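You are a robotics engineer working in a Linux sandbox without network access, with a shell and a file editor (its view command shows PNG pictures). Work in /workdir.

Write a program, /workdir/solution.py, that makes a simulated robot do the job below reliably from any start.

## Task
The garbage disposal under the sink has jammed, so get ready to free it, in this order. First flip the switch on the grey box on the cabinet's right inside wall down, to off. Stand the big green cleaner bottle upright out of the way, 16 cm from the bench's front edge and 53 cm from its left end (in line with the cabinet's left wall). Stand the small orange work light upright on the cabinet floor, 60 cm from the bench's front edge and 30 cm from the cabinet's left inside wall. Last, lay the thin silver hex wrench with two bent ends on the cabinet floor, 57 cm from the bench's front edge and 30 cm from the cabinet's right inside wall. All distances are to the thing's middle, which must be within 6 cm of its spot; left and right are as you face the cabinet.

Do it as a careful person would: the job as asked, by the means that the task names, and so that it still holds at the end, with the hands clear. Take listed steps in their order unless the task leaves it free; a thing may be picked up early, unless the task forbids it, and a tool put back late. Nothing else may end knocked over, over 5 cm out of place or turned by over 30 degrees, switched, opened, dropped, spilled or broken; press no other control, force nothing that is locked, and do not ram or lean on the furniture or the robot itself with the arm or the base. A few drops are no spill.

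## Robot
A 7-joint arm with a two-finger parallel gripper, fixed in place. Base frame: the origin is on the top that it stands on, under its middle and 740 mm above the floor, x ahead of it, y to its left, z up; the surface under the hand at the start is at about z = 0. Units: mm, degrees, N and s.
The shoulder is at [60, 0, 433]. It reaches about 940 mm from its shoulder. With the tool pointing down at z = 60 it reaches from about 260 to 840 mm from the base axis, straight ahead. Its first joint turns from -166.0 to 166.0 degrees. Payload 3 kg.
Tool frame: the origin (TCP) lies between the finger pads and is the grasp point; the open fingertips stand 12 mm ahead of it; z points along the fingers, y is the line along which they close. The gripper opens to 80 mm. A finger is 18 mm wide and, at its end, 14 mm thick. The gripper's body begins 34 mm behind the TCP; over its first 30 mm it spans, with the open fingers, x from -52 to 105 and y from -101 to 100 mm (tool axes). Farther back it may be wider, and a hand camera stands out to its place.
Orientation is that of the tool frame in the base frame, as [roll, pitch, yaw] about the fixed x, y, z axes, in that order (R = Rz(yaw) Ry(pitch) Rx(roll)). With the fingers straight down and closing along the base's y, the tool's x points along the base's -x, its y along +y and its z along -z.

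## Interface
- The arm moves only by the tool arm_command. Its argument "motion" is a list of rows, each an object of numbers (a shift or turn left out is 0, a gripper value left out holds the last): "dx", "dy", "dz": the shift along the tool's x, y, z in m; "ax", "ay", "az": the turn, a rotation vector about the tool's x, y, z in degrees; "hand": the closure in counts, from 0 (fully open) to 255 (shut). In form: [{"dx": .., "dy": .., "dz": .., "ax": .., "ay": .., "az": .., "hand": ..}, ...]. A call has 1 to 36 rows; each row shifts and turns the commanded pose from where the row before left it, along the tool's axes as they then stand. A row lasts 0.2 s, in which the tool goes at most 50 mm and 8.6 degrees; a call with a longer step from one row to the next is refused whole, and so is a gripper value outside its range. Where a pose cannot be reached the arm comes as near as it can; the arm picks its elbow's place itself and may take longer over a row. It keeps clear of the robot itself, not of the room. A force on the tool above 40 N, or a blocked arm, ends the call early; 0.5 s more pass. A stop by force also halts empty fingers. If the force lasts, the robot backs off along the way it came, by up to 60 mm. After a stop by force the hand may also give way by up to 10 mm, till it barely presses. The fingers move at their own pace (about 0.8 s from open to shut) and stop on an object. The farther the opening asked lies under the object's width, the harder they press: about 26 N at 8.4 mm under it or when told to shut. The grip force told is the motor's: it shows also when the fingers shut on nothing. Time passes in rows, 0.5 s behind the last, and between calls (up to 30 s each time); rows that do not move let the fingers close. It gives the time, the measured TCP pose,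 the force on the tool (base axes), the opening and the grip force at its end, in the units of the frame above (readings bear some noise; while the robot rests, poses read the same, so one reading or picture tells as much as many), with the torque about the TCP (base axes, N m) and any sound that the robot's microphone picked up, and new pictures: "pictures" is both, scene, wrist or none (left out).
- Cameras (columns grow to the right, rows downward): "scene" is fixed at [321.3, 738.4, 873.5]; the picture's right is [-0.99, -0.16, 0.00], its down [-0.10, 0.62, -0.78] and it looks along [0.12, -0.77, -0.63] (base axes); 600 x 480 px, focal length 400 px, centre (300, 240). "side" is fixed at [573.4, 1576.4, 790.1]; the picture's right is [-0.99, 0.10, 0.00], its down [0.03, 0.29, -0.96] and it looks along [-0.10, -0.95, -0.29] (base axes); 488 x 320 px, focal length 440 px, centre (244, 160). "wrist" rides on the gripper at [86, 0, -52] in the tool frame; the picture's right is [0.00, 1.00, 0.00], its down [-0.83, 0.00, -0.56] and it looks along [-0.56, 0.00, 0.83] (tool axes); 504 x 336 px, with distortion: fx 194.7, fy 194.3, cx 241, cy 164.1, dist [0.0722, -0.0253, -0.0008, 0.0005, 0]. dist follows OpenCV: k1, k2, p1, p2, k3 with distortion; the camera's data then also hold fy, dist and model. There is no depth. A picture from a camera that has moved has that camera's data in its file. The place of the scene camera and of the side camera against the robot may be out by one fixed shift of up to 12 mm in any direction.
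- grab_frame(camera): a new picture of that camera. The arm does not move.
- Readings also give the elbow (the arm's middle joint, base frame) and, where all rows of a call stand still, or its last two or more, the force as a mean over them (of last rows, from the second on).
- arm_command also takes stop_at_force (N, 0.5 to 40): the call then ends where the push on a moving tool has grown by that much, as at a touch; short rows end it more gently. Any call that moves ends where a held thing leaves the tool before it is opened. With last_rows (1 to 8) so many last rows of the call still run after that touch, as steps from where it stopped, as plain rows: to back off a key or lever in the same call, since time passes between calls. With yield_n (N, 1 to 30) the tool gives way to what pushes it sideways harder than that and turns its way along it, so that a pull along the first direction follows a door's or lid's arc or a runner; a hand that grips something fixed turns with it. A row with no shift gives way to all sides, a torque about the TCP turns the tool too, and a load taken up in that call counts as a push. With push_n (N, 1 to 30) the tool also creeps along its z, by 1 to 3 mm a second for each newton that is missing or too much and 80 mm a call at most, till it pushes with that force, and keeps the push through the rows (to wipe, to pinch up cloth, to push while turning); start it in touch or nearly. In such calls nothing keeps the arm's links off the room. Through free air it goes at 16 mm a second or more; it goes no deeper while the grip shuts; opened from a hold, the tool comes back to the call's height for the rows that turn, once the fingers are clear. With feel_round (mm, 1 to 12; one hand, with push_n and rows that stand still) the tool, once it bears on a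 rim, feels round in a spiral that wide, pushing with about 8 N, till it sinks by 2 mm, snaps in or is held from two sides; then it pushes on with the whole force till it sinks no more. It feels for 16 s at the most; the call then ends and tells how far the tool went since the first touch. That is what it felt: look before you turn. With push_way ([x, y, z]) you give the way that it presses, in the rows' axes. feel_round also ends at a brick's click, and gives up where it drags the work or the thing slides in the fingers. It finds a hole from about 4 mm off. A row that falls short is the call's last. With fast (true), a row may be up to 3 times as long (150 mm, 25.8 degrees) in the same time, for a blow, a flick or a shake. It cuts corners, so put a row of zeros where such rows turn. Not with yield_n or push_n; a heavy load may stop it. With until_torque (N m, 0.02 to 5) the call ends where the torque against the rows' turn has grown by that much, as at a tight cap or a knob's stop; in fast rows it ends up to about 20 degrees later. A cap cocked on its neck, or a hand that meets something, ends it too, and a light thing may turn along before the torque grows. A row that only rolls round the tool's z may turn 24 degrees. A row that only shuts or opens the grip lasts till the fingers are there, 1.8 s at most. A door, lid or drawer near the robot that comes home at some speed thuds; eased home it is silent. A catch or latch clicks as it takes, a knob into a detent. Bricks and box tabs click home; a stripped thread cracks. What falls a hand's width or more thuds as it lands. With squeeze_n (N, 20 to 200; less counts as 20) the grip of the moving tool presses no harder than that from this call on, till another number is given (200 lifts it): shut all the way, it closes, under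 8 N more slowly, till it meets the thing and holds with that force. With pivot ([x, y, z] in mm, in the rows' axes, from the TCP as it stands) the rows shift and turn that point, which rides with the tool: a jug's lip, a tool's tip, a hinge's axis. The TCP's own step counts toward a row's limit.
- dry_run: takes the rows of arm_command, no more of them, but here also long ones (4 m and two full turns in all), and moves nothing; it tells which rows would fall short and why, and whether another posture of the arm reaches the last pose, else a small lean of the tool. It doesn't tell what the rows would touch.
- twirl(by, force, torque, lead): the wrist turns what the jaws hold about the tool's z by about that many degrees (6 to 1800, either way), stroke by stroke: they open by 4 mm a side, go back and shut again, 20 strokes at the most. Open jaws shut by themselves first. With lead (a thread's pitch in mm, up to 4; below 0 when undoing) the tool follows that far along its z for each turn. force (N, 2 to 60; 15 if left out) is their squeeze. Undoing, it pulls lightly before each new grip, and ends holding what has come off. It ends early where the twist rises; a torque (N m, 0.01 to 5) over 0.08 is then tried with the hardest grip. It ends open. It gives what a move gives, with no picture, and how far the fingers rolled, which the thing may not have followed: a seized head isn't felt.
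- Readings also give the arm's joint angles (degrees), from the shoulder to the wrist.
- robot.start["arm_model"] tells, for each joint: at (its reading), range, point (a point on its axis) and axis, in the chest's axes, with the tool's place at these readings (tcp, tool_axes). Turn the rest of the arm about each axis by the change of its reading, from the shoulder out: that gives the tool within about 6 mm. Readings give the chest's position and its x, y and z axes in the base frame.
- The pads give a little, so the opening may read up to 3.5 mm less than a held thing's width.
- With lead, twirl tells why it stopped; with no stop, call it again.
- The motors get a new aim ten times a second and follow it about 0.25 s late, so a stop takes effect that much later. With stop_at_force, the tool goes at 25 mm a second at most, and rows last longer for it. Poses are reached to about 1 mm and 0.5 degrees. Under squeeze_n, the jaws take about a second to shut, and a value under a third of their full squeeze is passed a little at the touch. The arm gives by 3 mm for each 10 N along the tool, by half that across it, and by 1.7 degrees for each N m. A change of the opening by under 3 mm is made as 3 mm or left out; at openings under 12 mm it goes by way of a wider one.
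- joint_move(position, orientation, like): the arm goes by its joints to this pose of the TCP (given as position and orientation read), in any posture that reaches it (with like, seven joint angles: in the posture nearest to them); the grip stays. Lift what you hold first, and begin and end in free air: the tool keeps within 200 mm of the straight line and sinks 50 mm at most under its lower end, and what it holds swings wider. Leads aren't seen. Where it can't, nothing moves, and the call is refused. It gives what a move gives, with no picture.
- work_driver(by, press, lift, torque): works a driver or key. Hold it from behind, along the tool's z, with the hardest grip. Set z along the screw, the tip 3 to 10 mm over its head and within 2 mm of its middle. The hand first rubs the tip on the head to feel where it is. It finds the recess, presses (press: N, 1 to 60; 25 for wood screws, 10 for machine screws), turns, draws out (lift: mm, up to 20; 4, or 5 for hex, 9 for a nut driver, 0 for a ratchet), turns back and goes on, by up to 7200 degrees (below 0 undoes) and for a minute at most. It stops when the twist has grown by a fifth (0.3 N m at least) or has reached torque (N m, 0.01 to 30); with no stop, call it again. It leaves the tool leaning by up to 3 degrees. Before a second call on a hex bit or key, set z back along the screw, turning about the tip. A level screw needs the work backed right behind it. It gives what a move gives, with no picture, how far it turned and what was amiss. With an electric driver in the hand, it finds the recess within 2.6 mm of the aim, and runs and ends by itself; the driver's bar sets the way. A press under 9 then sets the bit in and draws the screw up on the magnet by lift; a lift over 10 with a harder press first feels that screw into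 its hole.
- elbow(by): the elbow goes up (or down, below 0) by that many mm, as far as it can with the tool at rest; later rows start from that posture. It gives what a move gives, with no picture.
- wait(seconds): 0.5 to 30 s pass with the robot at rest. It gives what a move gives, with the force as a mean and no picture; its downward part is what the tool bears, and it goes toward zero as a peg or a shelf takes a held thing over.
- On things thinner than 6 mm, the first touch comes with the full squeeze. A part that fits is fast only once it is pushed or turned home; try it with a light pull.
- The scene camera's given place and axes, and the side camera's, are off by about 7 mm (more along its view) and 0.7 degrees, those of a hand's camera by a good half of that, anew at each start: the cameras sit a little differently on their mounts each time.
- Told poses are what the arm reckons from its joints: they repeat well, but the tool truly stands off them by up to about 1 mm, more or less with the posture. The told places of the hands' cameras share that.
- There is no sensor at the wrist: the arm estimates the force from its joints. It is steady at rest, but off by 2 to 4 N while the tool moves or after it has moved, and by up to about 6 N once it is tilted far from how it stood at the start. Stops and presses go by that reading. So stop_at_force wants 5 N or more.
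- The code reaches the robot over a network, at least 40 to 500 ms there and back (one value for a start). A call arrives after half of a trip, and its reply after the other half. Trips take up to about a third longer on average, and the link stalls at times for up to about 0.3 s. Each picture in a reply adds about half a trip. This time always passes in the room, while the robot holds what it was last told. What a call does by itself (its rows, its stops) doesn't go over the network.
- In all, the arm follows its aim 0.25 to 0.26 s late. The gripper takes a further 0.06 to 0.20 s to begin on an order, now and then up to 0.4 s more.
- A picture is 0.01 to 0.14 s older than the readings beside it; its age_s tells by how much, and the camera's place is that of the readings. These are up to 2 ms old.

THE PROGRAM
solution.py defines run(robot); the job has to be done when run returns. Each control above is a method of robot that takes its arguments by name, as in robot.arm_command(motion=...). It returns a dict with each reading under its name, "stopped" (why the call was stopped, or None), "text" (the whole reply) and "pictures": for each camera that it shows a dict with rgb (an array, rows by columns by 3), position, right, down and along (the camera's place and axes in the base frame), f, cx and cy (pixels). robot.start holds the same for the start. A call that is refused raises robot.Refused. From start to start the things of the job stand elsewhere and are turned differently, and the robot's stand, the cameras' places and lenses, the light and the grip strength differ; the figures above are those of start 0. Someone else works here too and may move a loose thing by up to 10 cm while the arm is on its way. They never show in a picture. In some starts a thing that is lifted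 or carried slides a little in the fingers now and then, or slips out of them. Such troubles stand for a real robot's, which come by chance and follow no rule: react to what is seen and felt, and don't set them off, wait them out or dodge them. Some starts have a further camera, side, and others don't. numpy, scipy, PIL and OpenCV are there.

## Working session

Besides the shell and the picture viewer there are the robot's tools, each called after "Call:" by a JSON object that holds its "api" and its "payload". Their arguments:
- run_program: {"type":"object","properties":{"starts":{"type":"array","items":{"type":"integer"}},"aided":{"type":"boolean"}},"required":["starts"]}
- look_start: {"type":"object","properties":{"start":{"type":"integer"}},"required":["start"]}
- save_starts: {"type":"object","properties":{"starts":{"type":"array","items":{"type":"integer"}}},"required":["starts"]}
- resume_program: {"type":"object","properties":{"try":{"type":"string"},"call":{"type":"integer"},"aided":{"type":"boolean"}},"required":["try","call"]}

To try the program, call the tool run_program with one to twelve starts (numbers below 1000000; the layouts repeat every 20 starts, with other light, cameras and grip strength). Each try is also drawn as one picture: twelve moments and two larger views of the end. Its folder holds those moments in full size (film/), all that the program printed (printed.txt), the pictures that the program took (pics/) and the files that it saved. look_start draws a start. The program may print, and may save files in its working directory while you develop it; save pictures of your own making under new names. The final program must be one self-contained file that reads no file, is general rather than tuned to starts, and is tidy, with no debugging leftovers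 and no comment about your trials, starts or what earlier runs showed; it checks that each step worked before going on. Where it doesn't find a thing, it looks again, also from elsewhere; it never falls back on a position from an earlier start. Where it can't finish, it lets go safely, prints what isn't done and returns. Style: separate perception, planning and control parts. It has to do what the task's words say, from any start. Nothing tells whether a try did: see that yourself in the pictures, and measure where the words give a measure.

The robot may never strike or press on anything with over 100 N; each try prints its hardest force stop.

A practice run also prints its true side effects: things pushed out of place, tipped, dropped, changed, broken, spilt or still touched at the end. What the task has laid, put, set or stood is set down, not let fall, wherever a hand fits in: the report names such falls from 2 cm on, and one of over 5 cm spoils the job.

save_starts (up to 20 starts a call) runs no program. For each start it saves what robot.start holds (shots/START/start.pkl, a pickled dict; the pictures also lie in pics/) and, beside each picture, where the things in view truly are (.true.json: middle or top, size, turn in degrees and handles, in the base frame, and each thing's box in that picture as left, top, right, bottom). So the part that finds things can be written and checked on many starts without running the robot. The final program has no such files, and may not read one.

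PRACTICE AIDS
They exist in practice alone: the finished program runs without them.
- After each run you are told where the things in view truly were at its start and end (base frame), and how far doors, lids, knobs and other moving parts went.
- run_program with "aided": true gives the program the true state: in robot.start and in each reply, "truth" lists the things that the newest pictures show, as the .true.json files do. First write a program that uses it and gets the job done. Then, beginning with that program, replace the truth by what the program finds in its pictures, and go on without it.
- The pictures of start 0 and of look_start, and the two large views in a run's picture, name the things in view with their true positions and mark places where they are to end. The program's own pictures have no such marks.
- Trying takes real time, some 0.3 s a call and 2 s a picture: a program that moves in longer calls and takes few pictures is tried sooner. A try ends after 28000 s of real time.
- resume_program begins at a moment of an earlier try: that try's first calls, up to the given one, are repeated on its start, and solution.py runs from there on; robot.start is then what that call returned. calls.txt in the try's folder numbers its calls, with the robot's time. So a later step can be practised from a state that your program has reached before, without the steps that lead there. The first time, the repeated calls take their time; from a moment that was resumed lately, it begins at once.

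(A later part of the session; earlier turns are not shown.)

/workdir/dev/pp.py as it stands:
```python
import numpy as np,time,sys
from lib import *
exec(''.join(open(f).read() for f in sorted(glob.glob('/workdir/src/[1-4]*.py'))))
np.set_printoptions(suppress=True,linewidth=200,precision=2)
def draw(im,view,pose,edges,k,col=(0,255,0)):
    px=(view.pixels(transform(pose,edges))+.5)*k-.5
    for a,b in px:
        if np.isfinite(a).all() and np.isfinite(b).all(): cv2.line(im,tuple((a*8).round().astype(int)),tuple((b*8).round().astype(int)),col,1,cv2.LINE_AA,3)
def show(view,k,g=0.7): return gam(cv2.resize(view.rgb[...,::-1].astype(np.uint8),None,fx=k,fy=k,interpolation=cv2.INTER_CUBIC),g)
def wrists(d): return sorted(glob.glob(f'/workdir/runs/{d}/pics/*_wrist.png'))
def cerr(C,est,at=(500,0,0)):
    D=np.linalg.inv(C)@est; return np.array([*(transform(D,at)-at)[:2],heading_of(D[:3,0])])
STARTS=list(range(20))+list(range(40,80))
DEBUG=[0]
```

```bash
cd /workdir; cat src/10_model.py src/40_plan.py src/45_routes.py
```

```text
import itertools
from collections import namedtuple
from functools import cached_property, partial

import cv2
import numpy as np
from scipy.sparse import coo_matrix
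from scipy.sparse.csgraph import dijkstra
from scipy.spatial import KDTree
from scipy.spatial.transform import Rotation

# =============================================================================
# Model: sizes of the furniture, the things and the robot (mm, degrees)
# =============================================================================
# Cabinet frame: origin on the bench's front edge, in line with the cabinet's
# middle; u runs into the cabinet, v to the left, z up from the bench top.

BENCH_HALF_WIDTH = 970
BENCH_DEPTH = 1100
WALL_V = 440                    # inside walls
STILE_V = 419                   # inner edges of the face frame
FRAME_U = (520, 539)            # front and back of the face frame
OPENING_TOP = 575
COUNTER_TOP = 763


def mirrored(low, high):
    """A box on the left and its twin on the right."""
    return [(low, high), ((low[0], -high[1], low[2]), (high[0], -low[1], high[2]))]


CARCASS = np.array(
    mirrored((520, WALL_V, 0), (BENCH_DEPTH, 458, 725))                      # side walls
    + mirrored((FRAME_U[0], STILE_V, 0), (FRAME_U[1], 458, 725))             # stiles
    + mirrored((478, 451, 15), (500, 905, 590))                              # open doors
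    + [((501, -451, 592), (520, 451, 712)),                                  # false drawer
       ((520, -458, OPENING_TOP), (539, 458, 725)),                          # top rail
       ((493, -480, 725), (615, 480, COUNTER_TOP)),                          # counter front
       ((605, -420, 562), (1010, 355, 580)),                                 # sink bottom
       ((605, -420, 562), (620, 355, COUNTER_TOP)),                          # sink front
       ((615, -45, 562), (1000, -22, COUNTER_TOP)),                          # sink divider
       ((615, 345, 562), (1000, 480, COUNTER_TOP)),                          # left of the sink
       ((615, -480, 562), (1000, -408, COUNTER_TOP)),                        # right of the sink
       ((1000, -480, 0), (BENCH_DEPTH, 480, COUNTER_TOP))], float)           # back
COUNTER_FRONT = ((493, -480, 725), (590, 480, COUNTER_TOP))
SCREENS = np.array(                                                          # what hides the bench
    mirrored((524, WALL_V, 0), (BENCH_DEPTH, 455, 725))
    + mirrored((524, STILE_V, 0), (FRAME_U[1], 455, 725))
    + mirrored((480, 456, 15), (497, 905, 590))
    + [((501, -460, 600), (BENCH_DEPTH, 460, COUNTER_TOP))], float)
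# Edges of the left half: two ends and the direction of the warmer, or the brighter, side.
WARM_EDGES = [((1, 0, 0), (1, 967, 0), (1, 0, 0)),                           # front of the bench
              ((1, 967, 0), (450, 967, 0), (0, -1, 0)),                      # end of the bench
              ((545, WALL_V, 0), (800, WALL_V, 0), (0, -1, 0)),              # foot of the wall
              ((522, STILE_V, 0), (522, 455, 0), (-1, 0, 0)),                # foot of the stile
              ((474, 620, 15), (459, 905, 15), (-1, 0, -1))]                 # foot of the door
BRIGHT_EDGES = [((539.5, 418.5, 10), (539.5, 418.5, 570), (-1, 1, 0)),       # stile
                ((522, 417, 10), (522, 417, 570), (0, 1, 0)),
                ((524, 455, 10), (524, 455, 570), (0, -1, 0)),
                ((497, 456, 15), (497, 456, 590), (-1, 0, 0)),               # door
                ((501, 0, 600), (501, 430, 600), (0, 0, 1))]                 # false drawer
SWITCH_V = -389.0               # of the lever, which sticks out towards the front
SWITCH_BOX = np.array([(-3, -51, -60), (50, 35, 60.0)])     # from the lever's pivot
LEVER_LENGTH, LEVER_THROW = 25.0, 25.0
LABEL = np.array([-3, 0, 43.0])                             # its middle, from the lever's pivot
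DISPOSAL = (800, 165, 88, 226, 565)                         # cylinders: u, v, radius, bottom, top
KEEP_OUT = np.array([((850, -WALL_V, 0), (1000, WALL_V, 562)),               # plumbing and stores
                     ((740, -WALL_V, 0), (850, 70, 562)),
                     ((880, -300, COUNTER_TOP), (BENCH_DEPTH, 200, 1100)),   # taps
                     ((230, 630, 0), (480, BENCH_HALF_WIDTH, 285)),          # the bench's wings
                     ((230, -BENCH_HALF_WIDTH, 0), (480, -330, 110))], float)
WORK_AREA = ((40, -520), (900, 700))
CLUTTER_HEIGHT = 33             # hand tools and sponges lying about

BOTTLE_PROFILE = np.array([(0, 36), (20, 43), (60, 49), (110, 52), (160, 51), (200, 47),
                           (220, 43), (240, 35), (252, 26), (258, 19)], float)   # height, radius
CAP = (21.5, 260.0, 280.0)                            # radius, bottom, top
LIGHT_FOOT = ((-30, -25, 0), (30, 25, 10))
LIGHT_BODY = ((-23, -15, 10), (23, 15, 79))
LIGHT_BUTTON = (7.5, 80.0, 85.0)
WRENCH_OUTLINE = np.array([(-55, -27), (-55, -6), (-49, 0), (49, 0), (55, 6), (55, 27)], float)
WRENCH_THICKNESS = 6.0

# spot: where it is to go; body: upright cylinders (radius, bottom, top) round its middle;
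# grip_height: of the TCP; holds: places along it to grip, the best first; symmetry: turn between
# like grips; opening: of the jaws on the way in; widths: that a good grip reads.
Thing = namedtuple("Thing", "name spot body grip_height holds symmetry opening widths")
Place = namedtuple("Place", "u v yaw")

BOTTLE = Thing("cleaner bottle", (160.0, BENCH_HALF_WIDTH - 530.0),
               ((47, 0, 45), (52, 45, 235), (24, 235, 280)), 270.0, (0,), 360, 72.0, (33, 47))
LIGHT = Thing("work light", (600.0, WALL_V - 300.0),
              ((39, 0, 10), (28, 10, 87)), 67.0, (0,), 90, 80.0, (25, 55))
WRENCH = Thing("hex wrench", (570.0, -WALL_V + 300.0),
               ((62, 0, WRENCH_THICKNESS),), 13.5, (0, 20, -20), 180, 36.0, (2, 9))
THINGS = (BOTTLE, LIGHT, WRENCH)

# The arm: modified Denavit-Hartenberg rows (a, d, alpha) and how its readings map onto them.
ARM_DH = [(0, 333, 0), (0, 0, -90), (0, 316, 90), (82.5, 0, 90), (-82.5, 384, -90), (0, 0, 90),
          (88, 0, 90)]
ARM_FOOT = (60.0, 0.0, 100.0)
JOINT_SIGN = np.array([1, 1, 1, -1, 1, -1, 1.0])
JOINT_OFFSET = np.array([0, 0, 0, 0, 0, 180, 45.0])
JOINT_LOW = np.array([-160, -88, -160, 14, -160, -28, -203.0])      # kept inside the hard limits
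JOINT_HIGH = np.array([160, 88, 160, 170, 160, 173, 113.0])
TOOL_LENGTH = 207.0
FINGERTIP = 12.0
STAND_PLATE = np.array([(-192, -128, 70), (153, 216, 100)], float)  # base frame
STAND_POLE = (-155, 163, 30, 100, 1400)
ARM_COLUMN = (60, 0, 72, 100, 440)
HAND_CAMERA = np.array([86.0, 0.0, -52.0])                          # tool frame
HAND_CAMERA_TILT = -34.2                                            # about the tool's y
PAD_EDGES = np.array([((7.0, 1.0, 11.1), (7.0, 8.0, 11.1)),         # y counts from the pad's face
                      ((8.8, 9.25, 8.5), (8.8, 9.25, -5.5)),
                      ((8.0, 8.05, -6.0), (-8.0, 8.05, -6.0)),
                      ((-8.8, 7.5, -5.8), (-8.8, 1.0, -5.8))])

# Spheres (x, y, z, radius) that cover the links, by link; the hand's are in the tool frame.
HAND, FINGERS = 7, 8
LINK_SPHERES = {
    0: [(0, -75, 0, 60)],
    1: [(0, 0, 75, 60), (0, -120, 0, 60), (0, -170, 0, 60)],
    2: [(0, 0, -60, 57), (0, 0, -105, 60), (80, 60, 0, 57), (80, 20, 0, 57), (40, 30, -30, 57)],
    3: [(0, 0, 20, 57), (0, 0, 60, 57), (-80, 95, 0, 60), (-80, 60, 0, 57), (-40, 30, 30, 57)],
    4: [(0, 0, -220, 60), (0, 40, -180, 50), (0, 70, -140, 40), (0, 82, -100, 38),
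        (0, 88, -55, 40), (0, 50, 0, 55), (0, 80, 0, 52)],
    5: [(0, 0, 0, 55), (45, 5, 0, 52), (88, 38, 0, 52), (88, -10, 0, 50)],
    6: [(0, 0, 70, 48), (35, 35, 82, 32), (52, 52, 85, 24)],
    HAND: [(0, y, z, 21) for y in (-80, -48, -16, 16, 48, 80) for z in (-55, -80)]
          + [(x, y, -44, 10) for x in (-10, 10) for y in (-91, 91)]
          + [(-38, 60, -62, 14), (-38, 45, -92, 14)]                # cable
          + [(87, 0, -55, 21), (58, 0, -78, 13)],                   # camera and bracket
}
FINGER_SPHERES = [(7, 4, 9), (9, -10, 11), (13, -24, 13)]           # beyond the pad, z, radius


# =============================================================================
# Geometry
# =============================================================================

def make_pose(position, rotation=np.eye(3)):
    pose = np.eye(4)
    pose[:3, :3] = rotation
    pose[:3, 3] = position
    return pose


def turn_z(degrees):
    c, s = np.cos(np.radians(degrees)), np.sin(np.radians(degrees))
    return np.array([[c, -s, 0], [s, c, 0], [0, 0, 1.0]])


def planar_pose(x, y, yaw):
    return make_pose((x, y, 0), turn_z(yaw))


def transform(pose, points):
    return np.asarray(points, float) @ pose[:3, :3].T + pose[:3, 3]


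def tool_rotation(heading, dip=90.0, roll=0.0):
    """Fingers point along `heading`, `dip` below level; at roll 0 they close level, camera below."""
    h, d = np.radians(heading), np.radians(dip)
    z = np.array([np.cos(h) * np.cos(d), np.sin(h) * np.cos(d), -np.sin(d)])
    y = np.array([-np.sin(h), np.cos(h), 0.0])
    return np.stack([np.cross(y, z), y, z], axis=1) @ turn_z(roll)


def shifted(pose, offset):
    return make_pose(pose[:3, 3] + offset, pose[:3, :3])


def backed_off(pose, distance):
    return shifted(pose, -distance * pose[:3, 2])


def heading_of(vector):
    return np.degrees(np.arctan2(vector[1], vector[0]))


def level_distance(a, b):
    return np.hypot(a[0] - b[0], a[1] - b[1])


def wrapped(angle, period=360.0):
    return (angle + period / 2) % period - period / 2


def pose_gap(a, b):
    """Distance and angle between two poses."""
    cosine = (np.trace(a[:3, :3].T @ b[:3, :3]) - 1) / 2
    return np.linalg.norm(b[:3, 3] - a[:3, 3]), np.degrees(np.arccos(np.clip(cosine, -1, 1)))


def poses_along(waypoints, step=20.0, turn=5.0):
    """Evenly spaced poses on the straight lines through the waypoints, without the first."""
    poses = []
    for a, b in zip(waypoints[:-1], waypoints[1:]):
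        distance, angle = pose_gap(a, b)
        count = int(max(1, np.ceil(distance / step), np.ceil(angle / turn)))
        twist = Rotation.from_matrix(a[:3, :3].T @ b[:3, :3]).as_rotvec()
        parts = np.arange(1, count + 1) / count
        turns = Rotation.from_rotvec(parts[:, None] * twist).as_matrix()
        poses += [make_pose(a[:3, 3] + t * (b[:3, 3] - a[:3, 3]), a[:3, :3] @ r)
                  for t, r in zip(parts, turns)]
    return poses


def bench_grid(cell):
    """Points all over the work area, as (along u, along v, 3)."""
    us, vs = map(np.arange, *WORK_AREA, (cell, cell))
    return np.stack(np.meshgrid(us, vs, [0.0], indexing="ij"), axis=-1)[:, :, 0]


def box_distance(points, boxes):
    """Signed distance from each point to the nearest of some axis-aligned boxes."""
    best = np.full(points.shape[:-1], np.inf, points.dtype)
    x, y, z = np.ascontiguousarray(np.moveaxis(points, -1, 0))
    for low, high in np.asarray(boxes, points.dtype):
        dx = np.maximum(low[0] - x, x - high[0])
        dy = np.maximum(low[1] - y, y - high[1])
        dz = np.maximum(low[2] - z, z - high[2])
        outside = np.sqrt(np.maximum(dx, 0) ** 2 + np.maximum(dy, 0) ** 2 + np.maximum(dz, 0) ** 2)
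        np.minimum(best, outside + np.minimum(np.maximum(np.maximum(dx, dy), dz), 0), out=best)
    return best


def cylinder_distance(points, cylinders):
    """Signed distance from each point to the nearest of some upright cylinders."""
    best = np.full(points.shape[:-1], np.inf, points.dtype)
    for x, y, radius, bottom, top in cylinders:
        dr = np.hypot(points[..., 0] - x, points[..., 1] - y) - radius
        dz = np.maximum(bottom - points[..., 2], points[..., 2] - top)
        outside = np.hypot(np.maximum(dr, 0), np.maximum(dz, 0))
        best = np.minimum(best, outside + np.minimum(np.maximum(dr, dz), 0))
    return best


class Trouble(Exception):
    """A step could not be done as planned."""


# A stop on a route: the TCP stands `back` mm short of the point, along the fingers. On the way to a
# `loose` stop the hand may turn about the vertical and the elbow may swing.
Stop = namedtuple("Stop", "phase point back loose", defaults=(0.0, False))
Step = namedtuple("Step", "phase pose joints swivel")


class Planner:
    """Chooses how the arm follows a route, and joint paths from one posture to another."""

    SWEEP = np.radians([650, 650, 500, 550, 250, 250, 110])     # rough mm moved for each degree
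    BEAM = 150

    def __init__(self, space):
        self.space = space
        self.random = np.random.default_rng(0)

    def postures(self, pose, near, count=40):
        """Different postures that put the tool at this pose."""
        seeds = self.random.uniform(JOINT_LOW + 15, JOINT_HIGH - 15, (5 * count, 7))
        seeds[:, 0] *= 0.7
        seeds[0] = near
        found, arrived = solve_postures(self.space.cabinet @ pose, seeds, 30)
        kept = []
        for joints in found[arrived]:
            if len(kept) < count and all(np.abs(joints - other).max() > 10 for other in kept):
                kept.append(joints)
        return kept

    def begin(self, turns, route, joints, opening, touching=None):
        """Best steps along a route, with any of the (rotation, penalty) `turns` and any posture."""
        starts, rotations, costs = [], [], []
        for rotation, penalty in turns:
            pose = backed_off(make_pose(route[0].point, rotation), route[0].back)
            for posture in self.postures(pose, joints):
                if self.space.clearance(posture, opening)[0] > 6:
                    starts.append(posture)
                    rotations.append(rotation)
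                    costs.append(penalty + np.linalg.norm((posture - joints) * self.SWEEP) / 60)
        return self._search(starts, rotations, costs, route, opening, touching) if starts else None

    def proceed(self, pose, route, joints, opening, touching=None):
        """Best steps along a route from the present pose and posture."""
        steps = self._search([joints], [pose[:3, :3]], [0.0], [Stop("here", pose[:3, 3]), *route],
                             opening, touching)
        return steps and steps[1:]

    def _search(self, joints, rotations, costs, route, opening, touching):
        """Beam search over the hand's heading and the elbow's swing; None if all ways fail."""
        joints, rotations, costs = np.array(joints), np.array(rotations), np.array(costs, float)
        least = min(2.0, self.space.clearance(joints, opening, touching).max() - 3)
        layers = []
        for phase, point, back, loose in self._stations(route):
            moves = list(itertools.product((0, -6, 6), (0, -12, 12))) if loose else [(0, 0)]
            turn, swivel = np.repeat(moves, len(joints), axis=0).T
            parent = np.tile(np.arange(len(joints)), len(moves))
            seeds = joints[parent] + swivel[:, None] * swivel_directions(joints)[parent]
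            poses = np.tile(np.eye(4), (len(parent), 1, 1))
            poses[:, :3, :3] = np.concatenate([turn_z(angle) @ rotations for angle, _ in moves])
            poses[:, :3, 3] = point - back * poses[:, :3, 2]
            moved, arrived = solve_postures(self.space.cabinet @ poses, seeds, 4, bounded=False)
            spare = np.minimum(moved - JOINT_LOW, JOINT_HIGH - moved).min(axis=1)
            jump = np.abs(moved - seeds).max(axis=1)
            gap = self.space.clearance(moved, opening, touching)
            total = (costs[parent] + 0.1 * np.abs(turn) + 0.6 * np.abs(swivel)
                     + np.maximum(35 - gap, 0) ** 2 / 20 + 2 * np.maximum(6 - spare, 0)
                     + np.maximum(jump - 8, 0))
            kept = np.flatnonzero(arrived & (spare > -3) & (jump < 18) & (gap > least))
            if not len(kept):
                return None
            kept = kept[np.argsort(total[kept])]
            distinct = np.unique(np.round(moved[kept] / 12), axis=0, return_index=True)[1]
            kept = kept[np.sort(distinct)][:self.BEAM]
            joints, rotations, costs = moved[kept], poses[kept, :3, :3], total[kept]
            layers.append((parent[kept], poses[kept], joints, swivel[kept] != 0, phase))
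        steps, best = [], 0
        for parent, poses, joints, swivel, phase in reversed(layers):
            steps.append(Step(phase, poses[best], joints[best], swivel[best]))
            best = parent[best]
        return steps[::-1]

    @staticmethod
    def _stations(route, spacing=25.0):
        """Evenly spaced stops along a route."""
        yield route[0]._replace(point=np.array(route[0].point, float))
        for a, b in zip(route[:-1], route[1:]):
            start, end = np.array([*a.point, a.back]), np.array([*b.point, b.back])
            count = max(1, int(np.ceil(np.linalg.norm(end - start) / spacing)))
            for row in np.linspace(start, end, count + 1)[1:]:
                yield b._replace(point=row[:3], back=row[3])

    def way_for(self, thing, start, lift, clutter_toll, least=14.0):
        """Points (u, v) that take a lifted thing to its spot with room round it; None if no way.

        The toll keeps it over bare bench where it can be, so that it stays upright if it slips.
        """
        grid = bench_grid(10.0)
        points, (rows, columns) = grid.reshape(-1, 3), grid.shape[:2]
        room = self.space.room_for(thing, points, lift)
        bare = KDTree(self.space.clutter).query(points[:, :2])[0] - thing.body[0][0]
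        toll = (1 + (np.maximum(55 - room, 0) / 20) ** 2 + 50 * np.maximum(least - room, 0)
                + clutter_toll * (1 - ramp(bare, -15, 10)))
        number = np.arange(len(points)).reshape(rows, columns)
        links = []
        for du, dv in ((0, 1), (1, 0), (1, 1), (1, -1), (1, 2), (2, 1), (1, -2), (2, -1)):
            a = number[:rows - du, max(-dv, 0):columns - max(dv, 0)].ravel()
            b = a + du * columns + dv
            links.append((a, b, np.hypot(du, dv) * (toll[a] + toll[b])))
        a, b, weight = map(np.concatenate, zip(*links))
        first, last = (np.linalg.norm(points[:, :2] - end, axis=1).argmin()
                       for end in (start, thing.spot))
        onward = dijkstra(coo_matrix((weight, (a, b)), shape=(len(points),) * 2), directed=False,
                          indices=last, return_predecessors=True)[1]
        chain = [first]
        while chain[-1] != last:
            chain.append(onward[chain[-1]])
        if room[chain].min() < min(least, room[first], room[last]) - 3:
            return None
        corners = cv2.approxPolyDP(points[chain, None, :2].astype(np.float32), 5.0, False)
        return [*corners[1:-1, 0], thing.spot]

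    def joint_path(self, start, goal, opening):
        """Postures to go through, as far from everything as can be managed; None if no way."""
        ends = np.array([start, goal])
        end_gaps = self.space.gaps(ends, opening)
        for margin, tries in ((40, 250), (25, 400), (14, 600)):
            def free_part(a, b):
                count = int(np.linalg.norm((b - a) * self.SWEEP) / 20) + 1
                line = a + (b - a) * np.arange(1, count + 1)[:, None] / count
                from_ends = np.linalg.norm((line[:, None] - ends) * self.SWEEP, axis=2)
                needed = np.minimum(margin, (end_gaps - 2 + 0.08 * from_ends[..., None]).min(axis=1))
                blocked = np.flatnonzero((self.space.gaps(line, opening) < needed).any(axis=1))
                return (line, True) if not len(blocked) else (line[:blocked[0]], False)

            path = self._connect(start, goal, free_part, tries)
            if path is not None:
                return self._shorten(path, free_part)
        return None

    def _connect(self, start, goal, free_part, tries):
        """Grows a random tree from either end until the two meet."""
        if free_part(start, goal)[1]:
            return [start, goal]
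        trees = [([start], [None]), ([goal], [None])]

        def grow(tree, target, reach):
            nodes, parents = tree
            distances = np.linalg.norm((np.array(nodes) - target) * self.SWEEP, axis=1)
            parent = int(distances.argmin())
            share = min(1.0, reach / max(distances[parent], 1e-6))
            line, whole = free_part(nodes[parent], nodes[parent] + share * (target - nodes[parent]))
            stops = line[::-1][::6][::-1] if whole else line[:-1][::-1][::6][::-1]
            for node in stops:
                nodes.append(node)
                parents.append(parent)
                parent = len(nodes) - 1
            return len(stops) > 0, whole and share == 1.0

        def branch(tree):
            nodes, parents = tree
            chain, index = [], len(nodes) - 1
            while index is not None:
                chain.append(nodes[index])
                index = parents[index]
            return chain

        for attempt in range(tries):
            first, second = trees[attempt % 2], trees[1 - attempt % 2]
            middle = start + self.random.uniform() * (goal - start)
            target = np.clip(middle + self.random.normal(size=7) * self.random.uniform(15, 70),
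                             JOINT_LOW, JOINT_HIGH)
            if grow(first, target, 400)[0] and grow(second, first[0][-1], np.inf)[1]:
                return branch(trees[0])[::-1] + branch(trees[1])[1:]
        return None

    def _shorten(self, path, free_part):
        for _ in range(3):
            short, index = [path[0]], 0
            while index < len(path) - 1:
                index = next((far for far in range(len(path) - 1, index + 1, -1)
                              if free_part(path[index], path[far])[1]), index + 1)
                short.append(path[index])
            path = [a + t * (b - a) for a, b in zip(short[:-1], short[1:])
                    for t in (0, 1 / 3, 2 / 3)] + [short[-1]]
            path = path[::-1]
        return short


# Places for the TCP, and headings of the hand, from which the hand camera overlooks the work.
CABINET_VIEW = ((330, 0, 500), 0)
BENCH_VIEW = ((250, 280, 480), 90)
SWITCH_VIEW = ((345, -30, 490), -25)
VIEWPOINTS = (BENCH_VIEW, CABINET_VIEW, ((330, 230, 420), 10), ((370, -170, 420), -30),
              ((300, 120, 400), 50))
SWITCH_TURN = tool_rotation(-65, 15, 90)
SWITCH_DEPTHS = (12.0, 8.0, 4.0)
SIDE_GRIP_DIPS = ((2, 0), (-6, 8))      # and penalties; pointing up a little spares the wrist's joints
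LOW_LIFT, HIGH_LIFT = 40.0, 105.0       # over the clutter; over the light, if there is no way round it


def switch_route(pivot, depth):
    """The shut fingertips come in over the lever and press it down to `depth` above its pivot."""
    offsets = (("hover", (-55, 59, 35)), ("near", (-35, 24, 35)), ("near", (-16, -11, 35)),
               ("press", (-16, -11, depth)))
    return [Stop(phase, pivot + offset, FINGERTIP) for phase, offset in offsets]


def grip_point(thing, place, along):
    """Where the TCP takes a thing, `along` its length from its middle."""
    return transform(planar_pose(*place), (along, 0, thing.grip_height))


def grip_turns(space, thing, place):
    """Rotations of the hand that can take a thing, each with a penalty.

    The tall bottle is taken by its cap from the side, the low things from above; the light
    rather across its greater width, which keeps the fingers well away from its button.
    """
    if thing is not BOTTLE:
        return [(tool_rotation(place.yaw + turn), 300 * (thing is LIGHT and turn % 180 == 0))
                for turn in range(0, 360, thing.symmetry)]
    point = grip_point(thing, place, 0)
    headings = heading_of(point[:2] - space.shoulder) + np.arange(-90, 91, 2)
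    poses = [make_pose(point, tool_rotation(heading, 0, 180)) for heading in headings]
    gaps = np.array([min(space.hand_gap(backed_off(pose, back), thing) for back in (0, 50, 100))
                     for pose in poses])
    roomy = headings[gaps > min(30, gaps.max() - 3)]
    return [(tool_rotation(heading, dip, 180), penalty)
            for heading in roomy[::len(roomy) // 8 + 1] for dip, penalty in SIDE_GRIP_DIPS]


def approach_route(thing, place, along):
    point = grip_point(thing, place, along)
    return [Stop("hover", point, 100), Stop("near", point, 50), Stop("grip", point)]


def delivery_routes(planner, thing, start):
    """Routes that take a thing from the TCP at `start` to its spot and leave it, the lowest first."""
    up, spot = np.array([0, 0, 1.0]), np.array([*thing.spot, thing.grip_height])
    care = 0 if thing is WRENCH else 2.5
    for lift, clutter_toll in ((LOW_LIFT, care), (LOW_LIFT, 0), (HIGH_LIFT, care)):
        way = planner.way_for(thing, start[:2], lift, clutter_toll)
        if way is None:
            continue
        height = thing.grip_height + lift
        rise = height - 13 if thing is BOTTLE else height       # the forearm is close under the drawer
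        setting_off = start[:2] + (way[0] - start[:2]) * 35 / max(level_distance(way[0], start), 35)
        yield [Stop("carry", (*start[:2], max(start[2], rise))),
               *(Stop("carry", (u, v, height), loose=True) for u, v in (setting_off, *way)),
               Stop("lower", spot - 2 * up),
               Stop("leave", spot, 45), Stop("leave", spot + (60 if thing is BOTTLE else 10) * up, 80)]


def plan_fetch(planner, thing, along, joints):
    """Steps from in front of a thing to its spot; failing that, only to a place for a closer look."""
    place = planner.space.places[thing]
    turns, approach = grip_turns(planner.space, thing, place), approach_route(thing, place, along)
    for delivery in delivery_routes(planner, thing, approach[-1].point):
        steps = planner.begin(turns, approach + delivery, joints, thing.opening, thing)
        if steps:
            return steps
    return planner.begin(turns, [approach[0]._replace(back=120)], joints, thing.opening)


def plan_onward(planner, thing, approach, pose, joints):
    """Steps from the present pose through what is left of the approach and on to the spot."""
    start = approach[-1].point if approach else pose[:3, 3]
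    for delivery in delivery_routes(planner, thing, start):
        steps = planner.proceed(pose, approach + delivery, joints, thing.opening, thing)
        if steps:
            return steps
    return None


def phase_of(steps, *phases):
    return [step for step in steps if step.phase in phases]
```

```bash
cd /workdir; cat src/50_ctrl.py src/60_job.py
```

```text
# =============================================================================
# Control
# =============================================================================

class Arm:
    """Moves the robot. Poses are given in the cabinet frame."""

    def __init__(self, robot, space):
        self.robot, self.space = robot, space
        self.reading = robot.start
        self.aim = self._measured()             # the commanded pose, base frame
        self.asked_opening = self.opening

    def _measured(self):
        turn = Rotation.from_euler("xyz", self.reading["orientation"], degrees=True)
        return make_pose(self.reading["position"], turn.as_matrix())

    def _command(self, control, aim, **arguments):
        """Calls one of the robot's controls. Tells whether the tool then stands at `aim`."""
        try:
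            self.reading = control(**arguments)
        except self.robot.Refused:
            return False
        distance, angle = pose_gap(aim, self._measured())
        on_aim = not self.reading["stopped"] and distance < 10 and angle < 4
        self.aim = aim if on_aim else self._measured()
        return on_aim

    @property
    def pose(self):
        return np.linalg.inv(self.space.cabinet) @ self.aim

    @property
    def joints(self):
        return np.array(self.reading["joint angles"], float)

    @property
    def opening(self):
        return self.reading["gripper_width"]

    @property
    def holding(self):
        """Whether something keeps the jaws from the opening they were asked for."""
        return self.opening > self.asked_opening + 2

    def follow(self, waypoints, step=30.0, **options):
        """Goes through the waypoints in straight lines. Tells whether it got to the last."""
        poses = poses_along([self.aim] + [self.space.cabinet @ pose for pose in waypoints],
                            step=step, turn=step / 5)
        for first in range(0, len(poses), 36):
            part, rows = poses[first:first + 36], []
            for before, after in zip([self.aim] + part, part):
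                change = np.linalg.inv(before) @ after
                twist = Rotation.from_matrix(change[:3, :3]).as_rotvec(degrees=True)
                rows.append(dict(zip(("dx", "dy", "dz", "ax", "ay", "az"),
                                     map(float, [*change[:3, 3] / 1000, *twist]))))
            if not self._command(self.robot.arm_command, part[-1], motion=rows, **options):
                return False
        return True

    def hop(self, joints):
        """Goes to a nearby posture. Tells whether it arrived."""
        frames = link_frames(joints)[0]
        aim = frames[HAND]
        angles = Rotation.from_matrix(aim[:3, :3]).as_euler("xyz", degrees=True)
        arrived = self._command(self.robot.joint_move, aim, position=aim[:3, 3].tolist(),
                                orientation=angles.tolist(), like=joints.tolist())
        return arrived and np.abs(link_frames(self.joints)[0] - frames)[:, :3, 3].max() < 30

    def swing(self, path):
        """Goes through the postures of a joint path in short hops. Tells whether it arrived."""
        for before, after in zip(path[:-1], path[1:]):
            hops = int(np.abs((after - before) / [25, 25, 30, 25, 50, 40, 70]).max()) + 1
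            if not all(map(self.hop, np.linspace(before, after, hops + 1)[1:])):
                return False
        return True

    def travel(self, planner, joints):
        """Goes to any posture by a clear path. Tells whether it arrived."""
        for _ in range(3):
            path = planner.joint_path(self.joints, joints, self.opening)
            if path is not None and self.swing(path):
                return True
        return False

    def perform(self, steps, step=15.0, **options):
        """Takes planned steps. Tells whether it got to the last."""
        for swivel, group in itertools.groupby(steps, key=lambda planned: planned.swivel):
            group = list(group)
            if swivel:
                done = all(self.hop(planned.joints) for planned in group)
            else:
                done = self.follow([planned.pose for planned in group], step, **options)
            if not done:
                return False
        return True

    def set_opening(self, width):
        self.asked_opening = np.clip(width, 0, 80)
        counts = int(round(255 * (1 - self.asked_opening / 80)))
        self._command(self.robot.arm_command, self.aim, motion=[{"hand": counts}])

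    def picture(self, camera):
        return self.robot.grab_frame(camera=camera)["pictures"][camera]


# =============================================================================
# The job
# =============================================================================

class Eyes:
    """Takes pictures, moving the hand camera as needed, and keeps the map of the room up to date."""

    def __init__(self, arm, planner):
        self.arm, self.planner, self.space = arm, planner, planner.space
        self.mount_error = np.eye(4)

    def look(self):
        return self._sight(self.arm.picture("wrist"))

    def _sight(self, picture):
        return Sight(View(picture, self.mount_error), self.arm.joints, self.arm.opening, 0)

    def go_to(self, viewpoint):
        """Tells whether the hand got there."""
        point, heading = viewpoint
        steps = self.planner.begin([(tool_rotation(heading), 0)], [Stop("view", point)],
                                   self.arm.joints, self.arm.opening)
        return bool(steps) and self.arm.travel(self.planner, steps[0].joints)

    def find_cabinet(self, pictures):
        """First roughly from the fixed cameras, then closely with the hand camera. Gives its sights."""
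        for _ in range(3):
            if self._fit_from_afar(pictures) > 0.4:
                break
            self.arm.follow([backed_off(self.arm.pose, 30)], stop_at_force=8)
            pictures = {camera: self.arm.picture(camera) for camera in pictures}
        else:
            raise Trouble("the cabinet doesn't show in the pictures")
        sights = []
        for viewpoint in VIEWPOINTS:
            if not self.go_to(viewpoint):
                continue
            picture = self.arm.picture("wrist")
            if not sights:
                self.mount_error = hand_camera_error([pictures["wrist"], picture], self.arm.opening)
            sights.append(self._sight(picture))
            self.arm.set_opening(0)             # open fingers hide more
            if len(sights) > 1:
                cabinet, _ = refine_cabinet(sights, self.space.cabinet, (45, 45, 6), CLOSE_BLURS)
                cabinet, fit = refine_cabinet(sights, cabinet, (35, 35, 4), CLOSE_BLURS)
                if fit > 0.3:
                    self.space.cabinet = cabinet
                    return sights
        raise Trouble("the cabinet's edges don't show in the hand camera")

    def _fit_from_afar(self, pictures):
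        joints, opening = self.arm.joints, self.arm.opening
        self.mount_error = hand_camera_error([pictures["wrist"]], opening)
        fixed = [View(picture) for camera, picture in pictures.items() if camera != "wrist"]
        sights = [Sight(view, joints, opening, 0.7) for view in fixed] + [self._sight(pictures["wrist"])]
        self.space.cabinet, fit = refine_cabinet(sights, find_cabinet_roughly(fixed, joints, opening),
                                                 (60, 60, 7), DISTANT_BLURS)
        return fit

    def seek(self, name, find):
        """Looks for something from where the hand is, and then from one viewpoint after another."""
        for viewpoint in (None, *VIEWPOINTS):
            if viewpoint is None or self.go_to(viewpoint):
                found = find(self.look(), self.space.cabinet)
                if found is not None:
                    return found
        raise Trouble(f"the {name} is nowhere to be seen")

    def locate(self, thing):
        self.space.places[thing] = self.seek(
            thing.name, partial(find_thing, thing, near=self.space.places.get(thing)))
        return self.space.places[thing]

    def glance_at(self, thing):
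        """Where a thing is, as seen from where the hand is; None if it doesn't show."""
        place = find_thing(thing, self.look(), self.space.cabinet, self.space.places[thing])
        self.space.places[thing] = place or self.space.places[thing]
        return place


class Job:
    """The steps of the task."""

    ATTEMPTS = 7

    def __init__(self, robot):
        self.start = robot.start
        self.space = Space(np.eye(4))
        self.planner = Planner(self.space)
        self.arm = Arm(robot, self.space)
        self.eyes = Eyes(self.arm, self.planner)

    def survey(self):
        sights = self.eyes.find_cabinet(self.start["pictures"])
        for thing in THINGS:
            self.eyes.locate(thing)
        self.space.clutter = find_clutter(sights, self.space.cabinet, self.space.places)

    def switch_off(self):
        self.eyes.go_to(SWITCH_VIEW)
        self.space.switch = pivot = self.eyes.seek("switch", find_switch)
        self.arm.set_opening(0)
        steps = self.planner.begin([(SWITCH_TURN, 0)], switch_route(pivot, SWITCH_DEPTHS[0]),
                                   self.arm.joints, 0, "switch")
        if not steps or not self.arm.travel(self.planner, steps[0].joints):
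            raise Trouble("the switch is out of reach")
        lever = read_switch(self.eyes.look(), self.space.cabinet, pivot)
        for depth in SWITCH_DEPTHS:
            clicked = self._press_lever(lever.pivot if lever else pivot, depth)
            lever = read_switch(self.eyes.look(), self.space.cabinet, pivot)
            if (not lever.up) if lever else clicked:
                return
        raise Trouble("the switch stays on")

    def _press_lever(self, pivot, depth):
        """Presses the lever down and comes back. Tells whether it clicked."""
        *way_in, pressed = (backed_off(make_pose(stop.point, SWITCH_TURN), stop.back)
                            for stop in switch_route(pivot, depth))
        clicked = False
        if self.arm.follow(way_in, step=10, stop_at_force=12):
            self.arm.follow([pressed], step=4, stop_at_force=12)
            clicked = "click" in self.arm.reading["text"]
            self.arm.follow(way_in[:0:-1], step=15)
        self.arm.follow(way_in[:1], step=15)
        return clicked

    def put_on_spot(self, thing):
        holds = itertools.cycle(thing.holds)
        along = next(holds)
        for _ in range(self.ATTEMPTS):
            steps = self._reach_for(thing, along)
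            gripped = steps and self._grip(thing, steps)
            set_down = gripped and self._deliver(thing, steps)
            if not set_down:
                self._draw_back(thing)
            if level_distance(self.eyes.locate(thing), thing.spot) < 35 and set_down:
                return
            if steps and not gripped:
                along = next(holds)
        raise Trouble(f"the {thing.name} could not be set down on its spot")

    def _reach_for(self, thing, along):
        """Brings the open jaws close to a thing, aiming anew on the way. Gives the steps, or None."""
        self.arm.set_opening(thing.opening)
        steps = plan_fetch(self.planner, thing, along, self.arm.joints)
        if not steps or not self.arm.travel(self.planner, steps[0].joints):
            return None
        steps = self._aim_at(thing, along, 0)
        if not steps or not self.arm.perform(phase_of(steps, "hover", "near")):
            return None
        return self._aim_at(thing, along, 1)

    def _aim_at(self, thing, along, stop):
        """Steps from this stop of the approach on, after a new look; None if the thing has moved far."""
        before, now = self.space.places[thing], self.eyes.glance_at(thing)
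        if now is None:
            return None
        turn = wrapped(now.yaw - before.yaw, thing.symmetry)
        if level_distance(now, before) > 30 or abs(turn) > 15:
            return None
        self.space.places[thing] = now = now._replace(yaw=before.yaw + turn)
        pose = make_pose(self.arm.pose[:3, 3], turn_z(turn) @ self.arm.pose[:3, :3])
        approach = approach_route(thing, now, along)[stop:]
        return plan_onward(self.planner, thing, approach, pose, self.arm.joints)

    def _grip(self, thing, steps):
        """Feels its way in and shuts the jaws. Tells whether they hold the thing."""
        way_in = phase_of(steps, "near", "grip")
        self.arm.perform(way_in, step=5, stop_at_force=8)
        if pose_gap(self.arm.pose, way_in[-1].pose)[0] > 3:
            return False
        self.arm.set_opening(0)
        if not thing.widths[0] <= self.arm.opening <= thing.widths[1]:
            return False
        # Should the thing slip, jaws that shut no further can't catch a button on its top.
        self.arm.set_opening(self.arm.opening - 9)
        return self.arm.holding

    def _deliver(self, thing, steps):
        """Carries a gripped thing as far as it gets and lets it go. Tells if that was at its spot."""
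        for _ in range(3):
            arrived = self.arm.perform(phase_of(steps, "carry"))
            if arrived or not self.arm.holding:
                break
            steps = plan_onward(self.planner, thing, [], self.arm.pose, self.arm.joints)
            if not steps:
                break
        self.space.places[thing] = Place(*self.arm.pose[:2, 3], 0.0)
        self._lower(thing)
        set_down = arrived and self.arm.holding
        self.arm.set_opening(thing.opening + 8)
        if set_down:
            self.arm.perform(phase_of(steps, "leave"))
        return set_down

    def _lower(self, thing):
        """Goes down till the bench bears the held thing, which may have slid in the fingers."""
        down = make_pose((*self.arm.pose[:2, 3], thing.grip_height - 2), self.arm.pose[:3, :3])
        for force in (8, 12):
            if self.arm.holding and self.arm.pose[2, 3] > thing.grip_height + 3:
                self.arm.follow([down], step=5, stop_at_force=force)

    def _draw_back(self, thing):
        """Opens the jaws and takes them off a thing, as far as there is room."""
        self.arm.set_opening(thing.opening)
        pose = self.arm.pose
        for back in (80, 50, 25):
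            steps = self.planner.proceed(pose, [Stop("leave", pose[:3, 3], back)], self.arm.joints,
                                         thing.opening, thing)
            if steps:
                self.arm.perform(steps)
                break

    def check_over(self):
        """Looks at the result from above and puts right what has moved since."""
        for _ in range(3):
            astray = []
            for viewpoint, things in ((BENCH_VIEW, [BOTTLE]), (CABINET_VIEW, [LIGHT, WRENCH])):
                self.eyes.go_to(viewpoint)
                astray += [thing for thing in things
                           if level_distance(self.eyes.locate(thing), thing.spot) > 45]
            if not astray:
                return
            for thing in astray:
                self.put_on_spot(thing)
        raise Trouble("things keep leaving their spots")


def run(robot):
    job = Job(robot)
    steps = [("look over the cabinet", job.survey), ("switch the disposal off", job.switch_off),
             *((f"put the {thing.name} on its spot", partial(job.put_on_spot, thing))
               for thing in THINGS),
             ("check the result", job.check_over)]
    for index, (_, step) in enumerate(steps):
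        try:
            step()
        except Trouble as trouble:
            print(f"Stopped, as {trouble}. Not done: {'; '.join(name for name, _ in steps[index:])}.")
            if index:
                job.eyes.go_to(CABINET_VIEW)
            return
    print("The switch is off and all three things are on their spots.")
```

View /workdir/runs/021_start130/film.png

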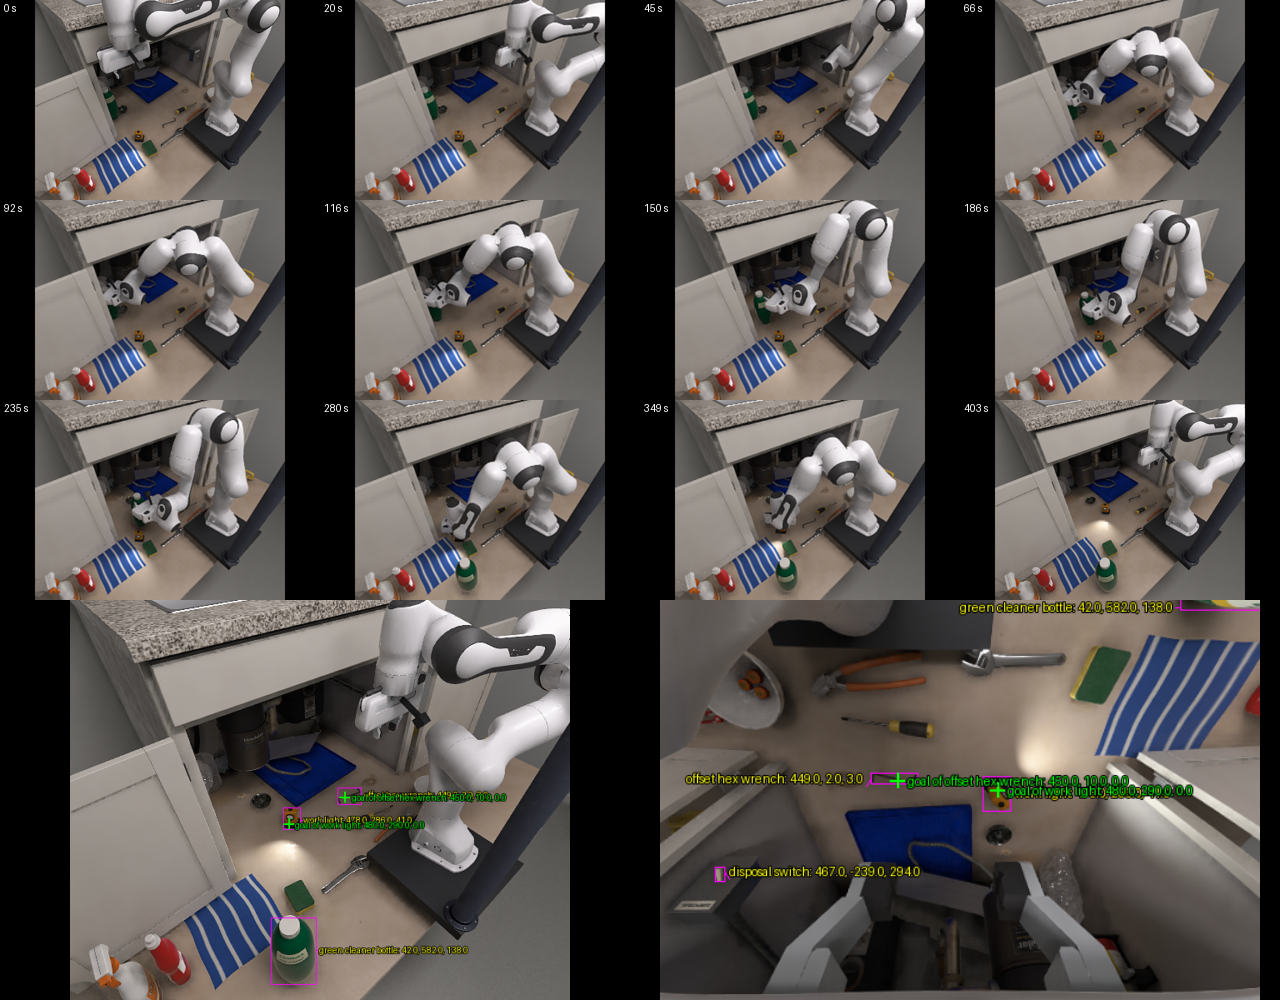

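```bash
cd /workdir; ls runs/021_start130/pics | head -80; cat dev/t21.py | head -60; sed -n 1,60p dev/lib.py
```

```text
000_scene.json
000_scene.png
000_side.json
000_side.png
000_wrist.json
000_wrist.png
004_wrist.json
004_wrist.png
009_wrist.json
009_wrist.png
011_wrist.json
011_wrist.png
013_wrist.json
013_wrist.png
014_wrist.json
014_wrist.png
016_wrist.json
016_wrist.png
026_wrist.json
026_wrist.png
032_wrist.json
032_wrist.png
040_wrist.json
040_wrist.png
043_wrist.json
043_wrist.png
053_wrist.json
053_wrist.png
057_wrist.json
057_wrist.png
060_wrist.json
060_wrist.png
070_wrist.json
070_wrist.png
074_wrist.json
074_wrist.png
076_wrist.json
076_wrist.png
086_wrist.json
086_wrist.png
090_wrist.json
090_wrist.png
092_wrist.json
092_wrist.png
102_wrist.json
102_wrist.png
105_wrist.json
105_wrist.png
108_wrist.json
108_wrist.png
117_wrist.json
117_wrist.png
120_wrist.json
120_wrist.png
123_wrist.json
123_wrist.png
132_wrist.json
132_wrist.png
135_wrist.json
135_wrist.png
138_wrist.json
138_wrist.png
147_wrist.json
147_wrist.png
150_wrist.json
150_wrist.png
153_wrist.json
153_wrist.png
163_wrist.json
163_wrist.png
171_wrist.json
171_wrist.png
173_wrist.json
173_wrist.png
182_wrist.json
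182_wrist.png
188_wrist.json
188_wrist.png
190_wrist.json
190_wrist.png
from pp import *
import pickle
def rec(d):
    d='/workdir/runs/'+d
    R=pickle.load(open(d+'/rec.pkl','rb')); F=[f for f in sorted(glob.glob(d+'/pics/*_wrist.png')) if not f.endswith('000_wrist.png')]
    return [(Sight(View(loadpic(f),R[-1]['mount']),r['joints'],r['opening'],0),r) for r,f in zip(R,F)],R[-1]['cabinet']
def ortho(s,C,z=0,ur=(880,60),vr=(640,-200),k=1.25):
    us=np.arange(ur[0],ur[1],-k); vs=np.arange(vr[0],vr[1],-k); V,U=np.meshgrid(vs,us)
    im=gam(np.clip(sample(s.view.rgb[...,::-1].copy(),s.view.project(np.stack([U,V,0*U+z],-1),C)),0,255),0.8)
    for u in range(100,900,100): y=int((ur[0]-u)/k); im[y,::4]=(0,255,255); cv2.putText(im,str(u),(2,y-2),0,.4,(0,255,255))
    for v in range(-400,700,100):
        x=int((vr[0]-v)/k)
        if 0<=x<im.shape[1]: im[::4,x]=(0,255,255); cv2.putText(im,str(v),(x+2,12),0,.4,(0,255,255))
    return im,lambda p:(int((vr[0]-p[1])/k),int((ur[0]-p[0])/k))
if __name__=='__main__':
    S,C=rec('017_start130'); ims=[]
    for k in(0,1):
        im,px=ortho(S[k][0],C); cv2.circle(im,px((675,317)),int(36/1.25),(0,0,255),1); ims.append(im)
    cv2.imwrite('/tmp/v.png',grid(ims,2))
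import pickle, json, numpy as np, cv2, glob, os
def load(i): return pickle.load(open(f'/workdir/shots/{i}/start.pkl','rb'))
def truth(i):
    th={}
    for f in glob.glob(f'/workdir/shots/{i}/pics/*.true.json'):
        for t in json.load(open(f))['things']: th[t['name']]=t
    return th
def frame_of(th):
    t=th['sink cabinet floor']; a=np.radians(t['yaw']+90)
    R=np.array([[np.cos(a),-np.sin(a),0],[np.sin(a),np.cos(a),0],[0,0,1]])
    o=np.array(t['top'])-R@np.array([600,-100,0.])
    T=np.eye(4); T[:3,:3]=R; T[:3,3]=o
    return T
def frame(i): return frame_of(truth(i%20))
def tf(T,P): return np.asarray(P,float)@T[:3,:3].T+T[:3,3]
def project(p,P):
    d=np.asarray(P,float)-p['position']
    z=d@np.array(p['along']); z=np.where(z<1,np.nan,z)
    x=d@np.array(p['right'])/z; y=d@np.array(p['down'])/z
    if 'dist' in p:
        k1,k2,p1,p2,k3=p['dist']; r2=x*x+y*y
        r2=np.where(r2>3.2,np.nan,r2)
        g=1+k1*r2+k2*r2*r2+k3*r2**3
        x,y=x*g+2*p1*x*y+p2*(r2+2*x*x), y*g+p1*(r2+2*y*y)+2*p2*x*y
    return np.stack([p['f']*x+p['cx'],p.get('fy',p['f'])*y+p['cy']],-1)
def ray(p,uv):
    uv=np.asarray(uv,float).reshape(-1,1,2)
    K=np.array([[p['f'],0,p['cx']],[0,p.get('fy',p['f']),p['cy']],[0,0,1]])
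    n=cv2.undistortPointsIter(uv,K,np.array(p.get('dist',np.zeros(5)),float),None,None,(3,50,1e-9)).reshape(-1,2)
    d=n[:,:1]*np.array(p['right'])+n[:,1:]*np.array(p['down'])+np.array(p['along'])
    return d/np.linalg.norm(d,axis=1,keepdims=True)
def sample(p,P):
    uv=np.nan_to_num(project(p,P),nan=-100).astype(np.float32)
    return cv2.remap(np.ascontiguousarray(p['rgb'][...,::-1]),uv[...,0],uv[...,1],cv2.INTER_CUBIC)
def loadpic(f):
    p=json.load(open(f.replace('.png','.json')))
    for k in('position','right','down','along'): p[k]=np.array(p[k])
    p['rgb']=cv2.imread(f)[...,::-1].copy(); return p
def plane(p,T,axis,val,ra,rb,step=2,grid=100):
    """axis 0: front plane (cols v desc, rows z desc); 2: floor (cols v desc, rows u desc); 1: side (cols u asc, rows z desc)"""
    a=np.arange(ra[0],ra[1],step*np.sign(ra[1]-ra[0])); b=np.arange(rb[0],rb[1],step*np.sign(rb[1]-rb[0]))
    A,B=np.meshgrid(a,b); V=np.full_like(A,val,dtype=float)
    P=np.stack({0:(V,A,B),2:(B,A,V),1:(A,V,B)}[axis],-1)
    im=sample(p,tf(T,P))
    if grid:
        o=im.copy()
        for k,x in enumerate(a):
            if abs(x-round(x/grid)*grid)<step/2: o[:,k]=(0,255,255); cv2.putText(im,str(int(round(x))),(k+2,10),0,0.35,(0,255,255),1); cv2.putText(o,str(int(round(x))),(k+2,10),0,0.35,(0,255,255),1)
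        for k,x in enumerate(b):
            if abs(x-round(x/grid)*grid)<step/2: o[k]=(0,255,255); cv2.putText(im,str(int(round(x))),(2,k-2),0,0.35,(0,255,255),1); cv2.putText(o,str(int(round(x))),(2,k-2),0,0.35,(0,255,255),1)
        im=cv2.addWeighted(im,.75,o,.25,0)
    return im
def gam(im,g=0.6): return (255*(im/255.)**g).astype(np.uint8)
def big(p,k,g=0.7): return gam(cv2.resize(p['rgb'][...,::-1],None,fx=k,fy=k,interpolation=cv2.INTER_CUBIC),g)
def poly(im,p,P,k,col=(0,255,0)):
    uv=(project(p,P)+0.5)*k-0.5
    for a,b in zip(uv[:-1],uv[1:]):
        if np.isfinite(a).all() and np.isfinite(b).all() and np.abs(a).max()<5000 and np.abs(b).max()<5000: cv2.line(im,tuple(a.round().astype(int)),tuple(b.round().astype(int)),col,1)
def seg(im,p,C,a,b,k,col=(0,255,0)): poly(im,p,tf(C,np.linspace(a,b,30)),k,col)
def box(im,p,C,lo,hi,k,col=(0,255,0)):
```

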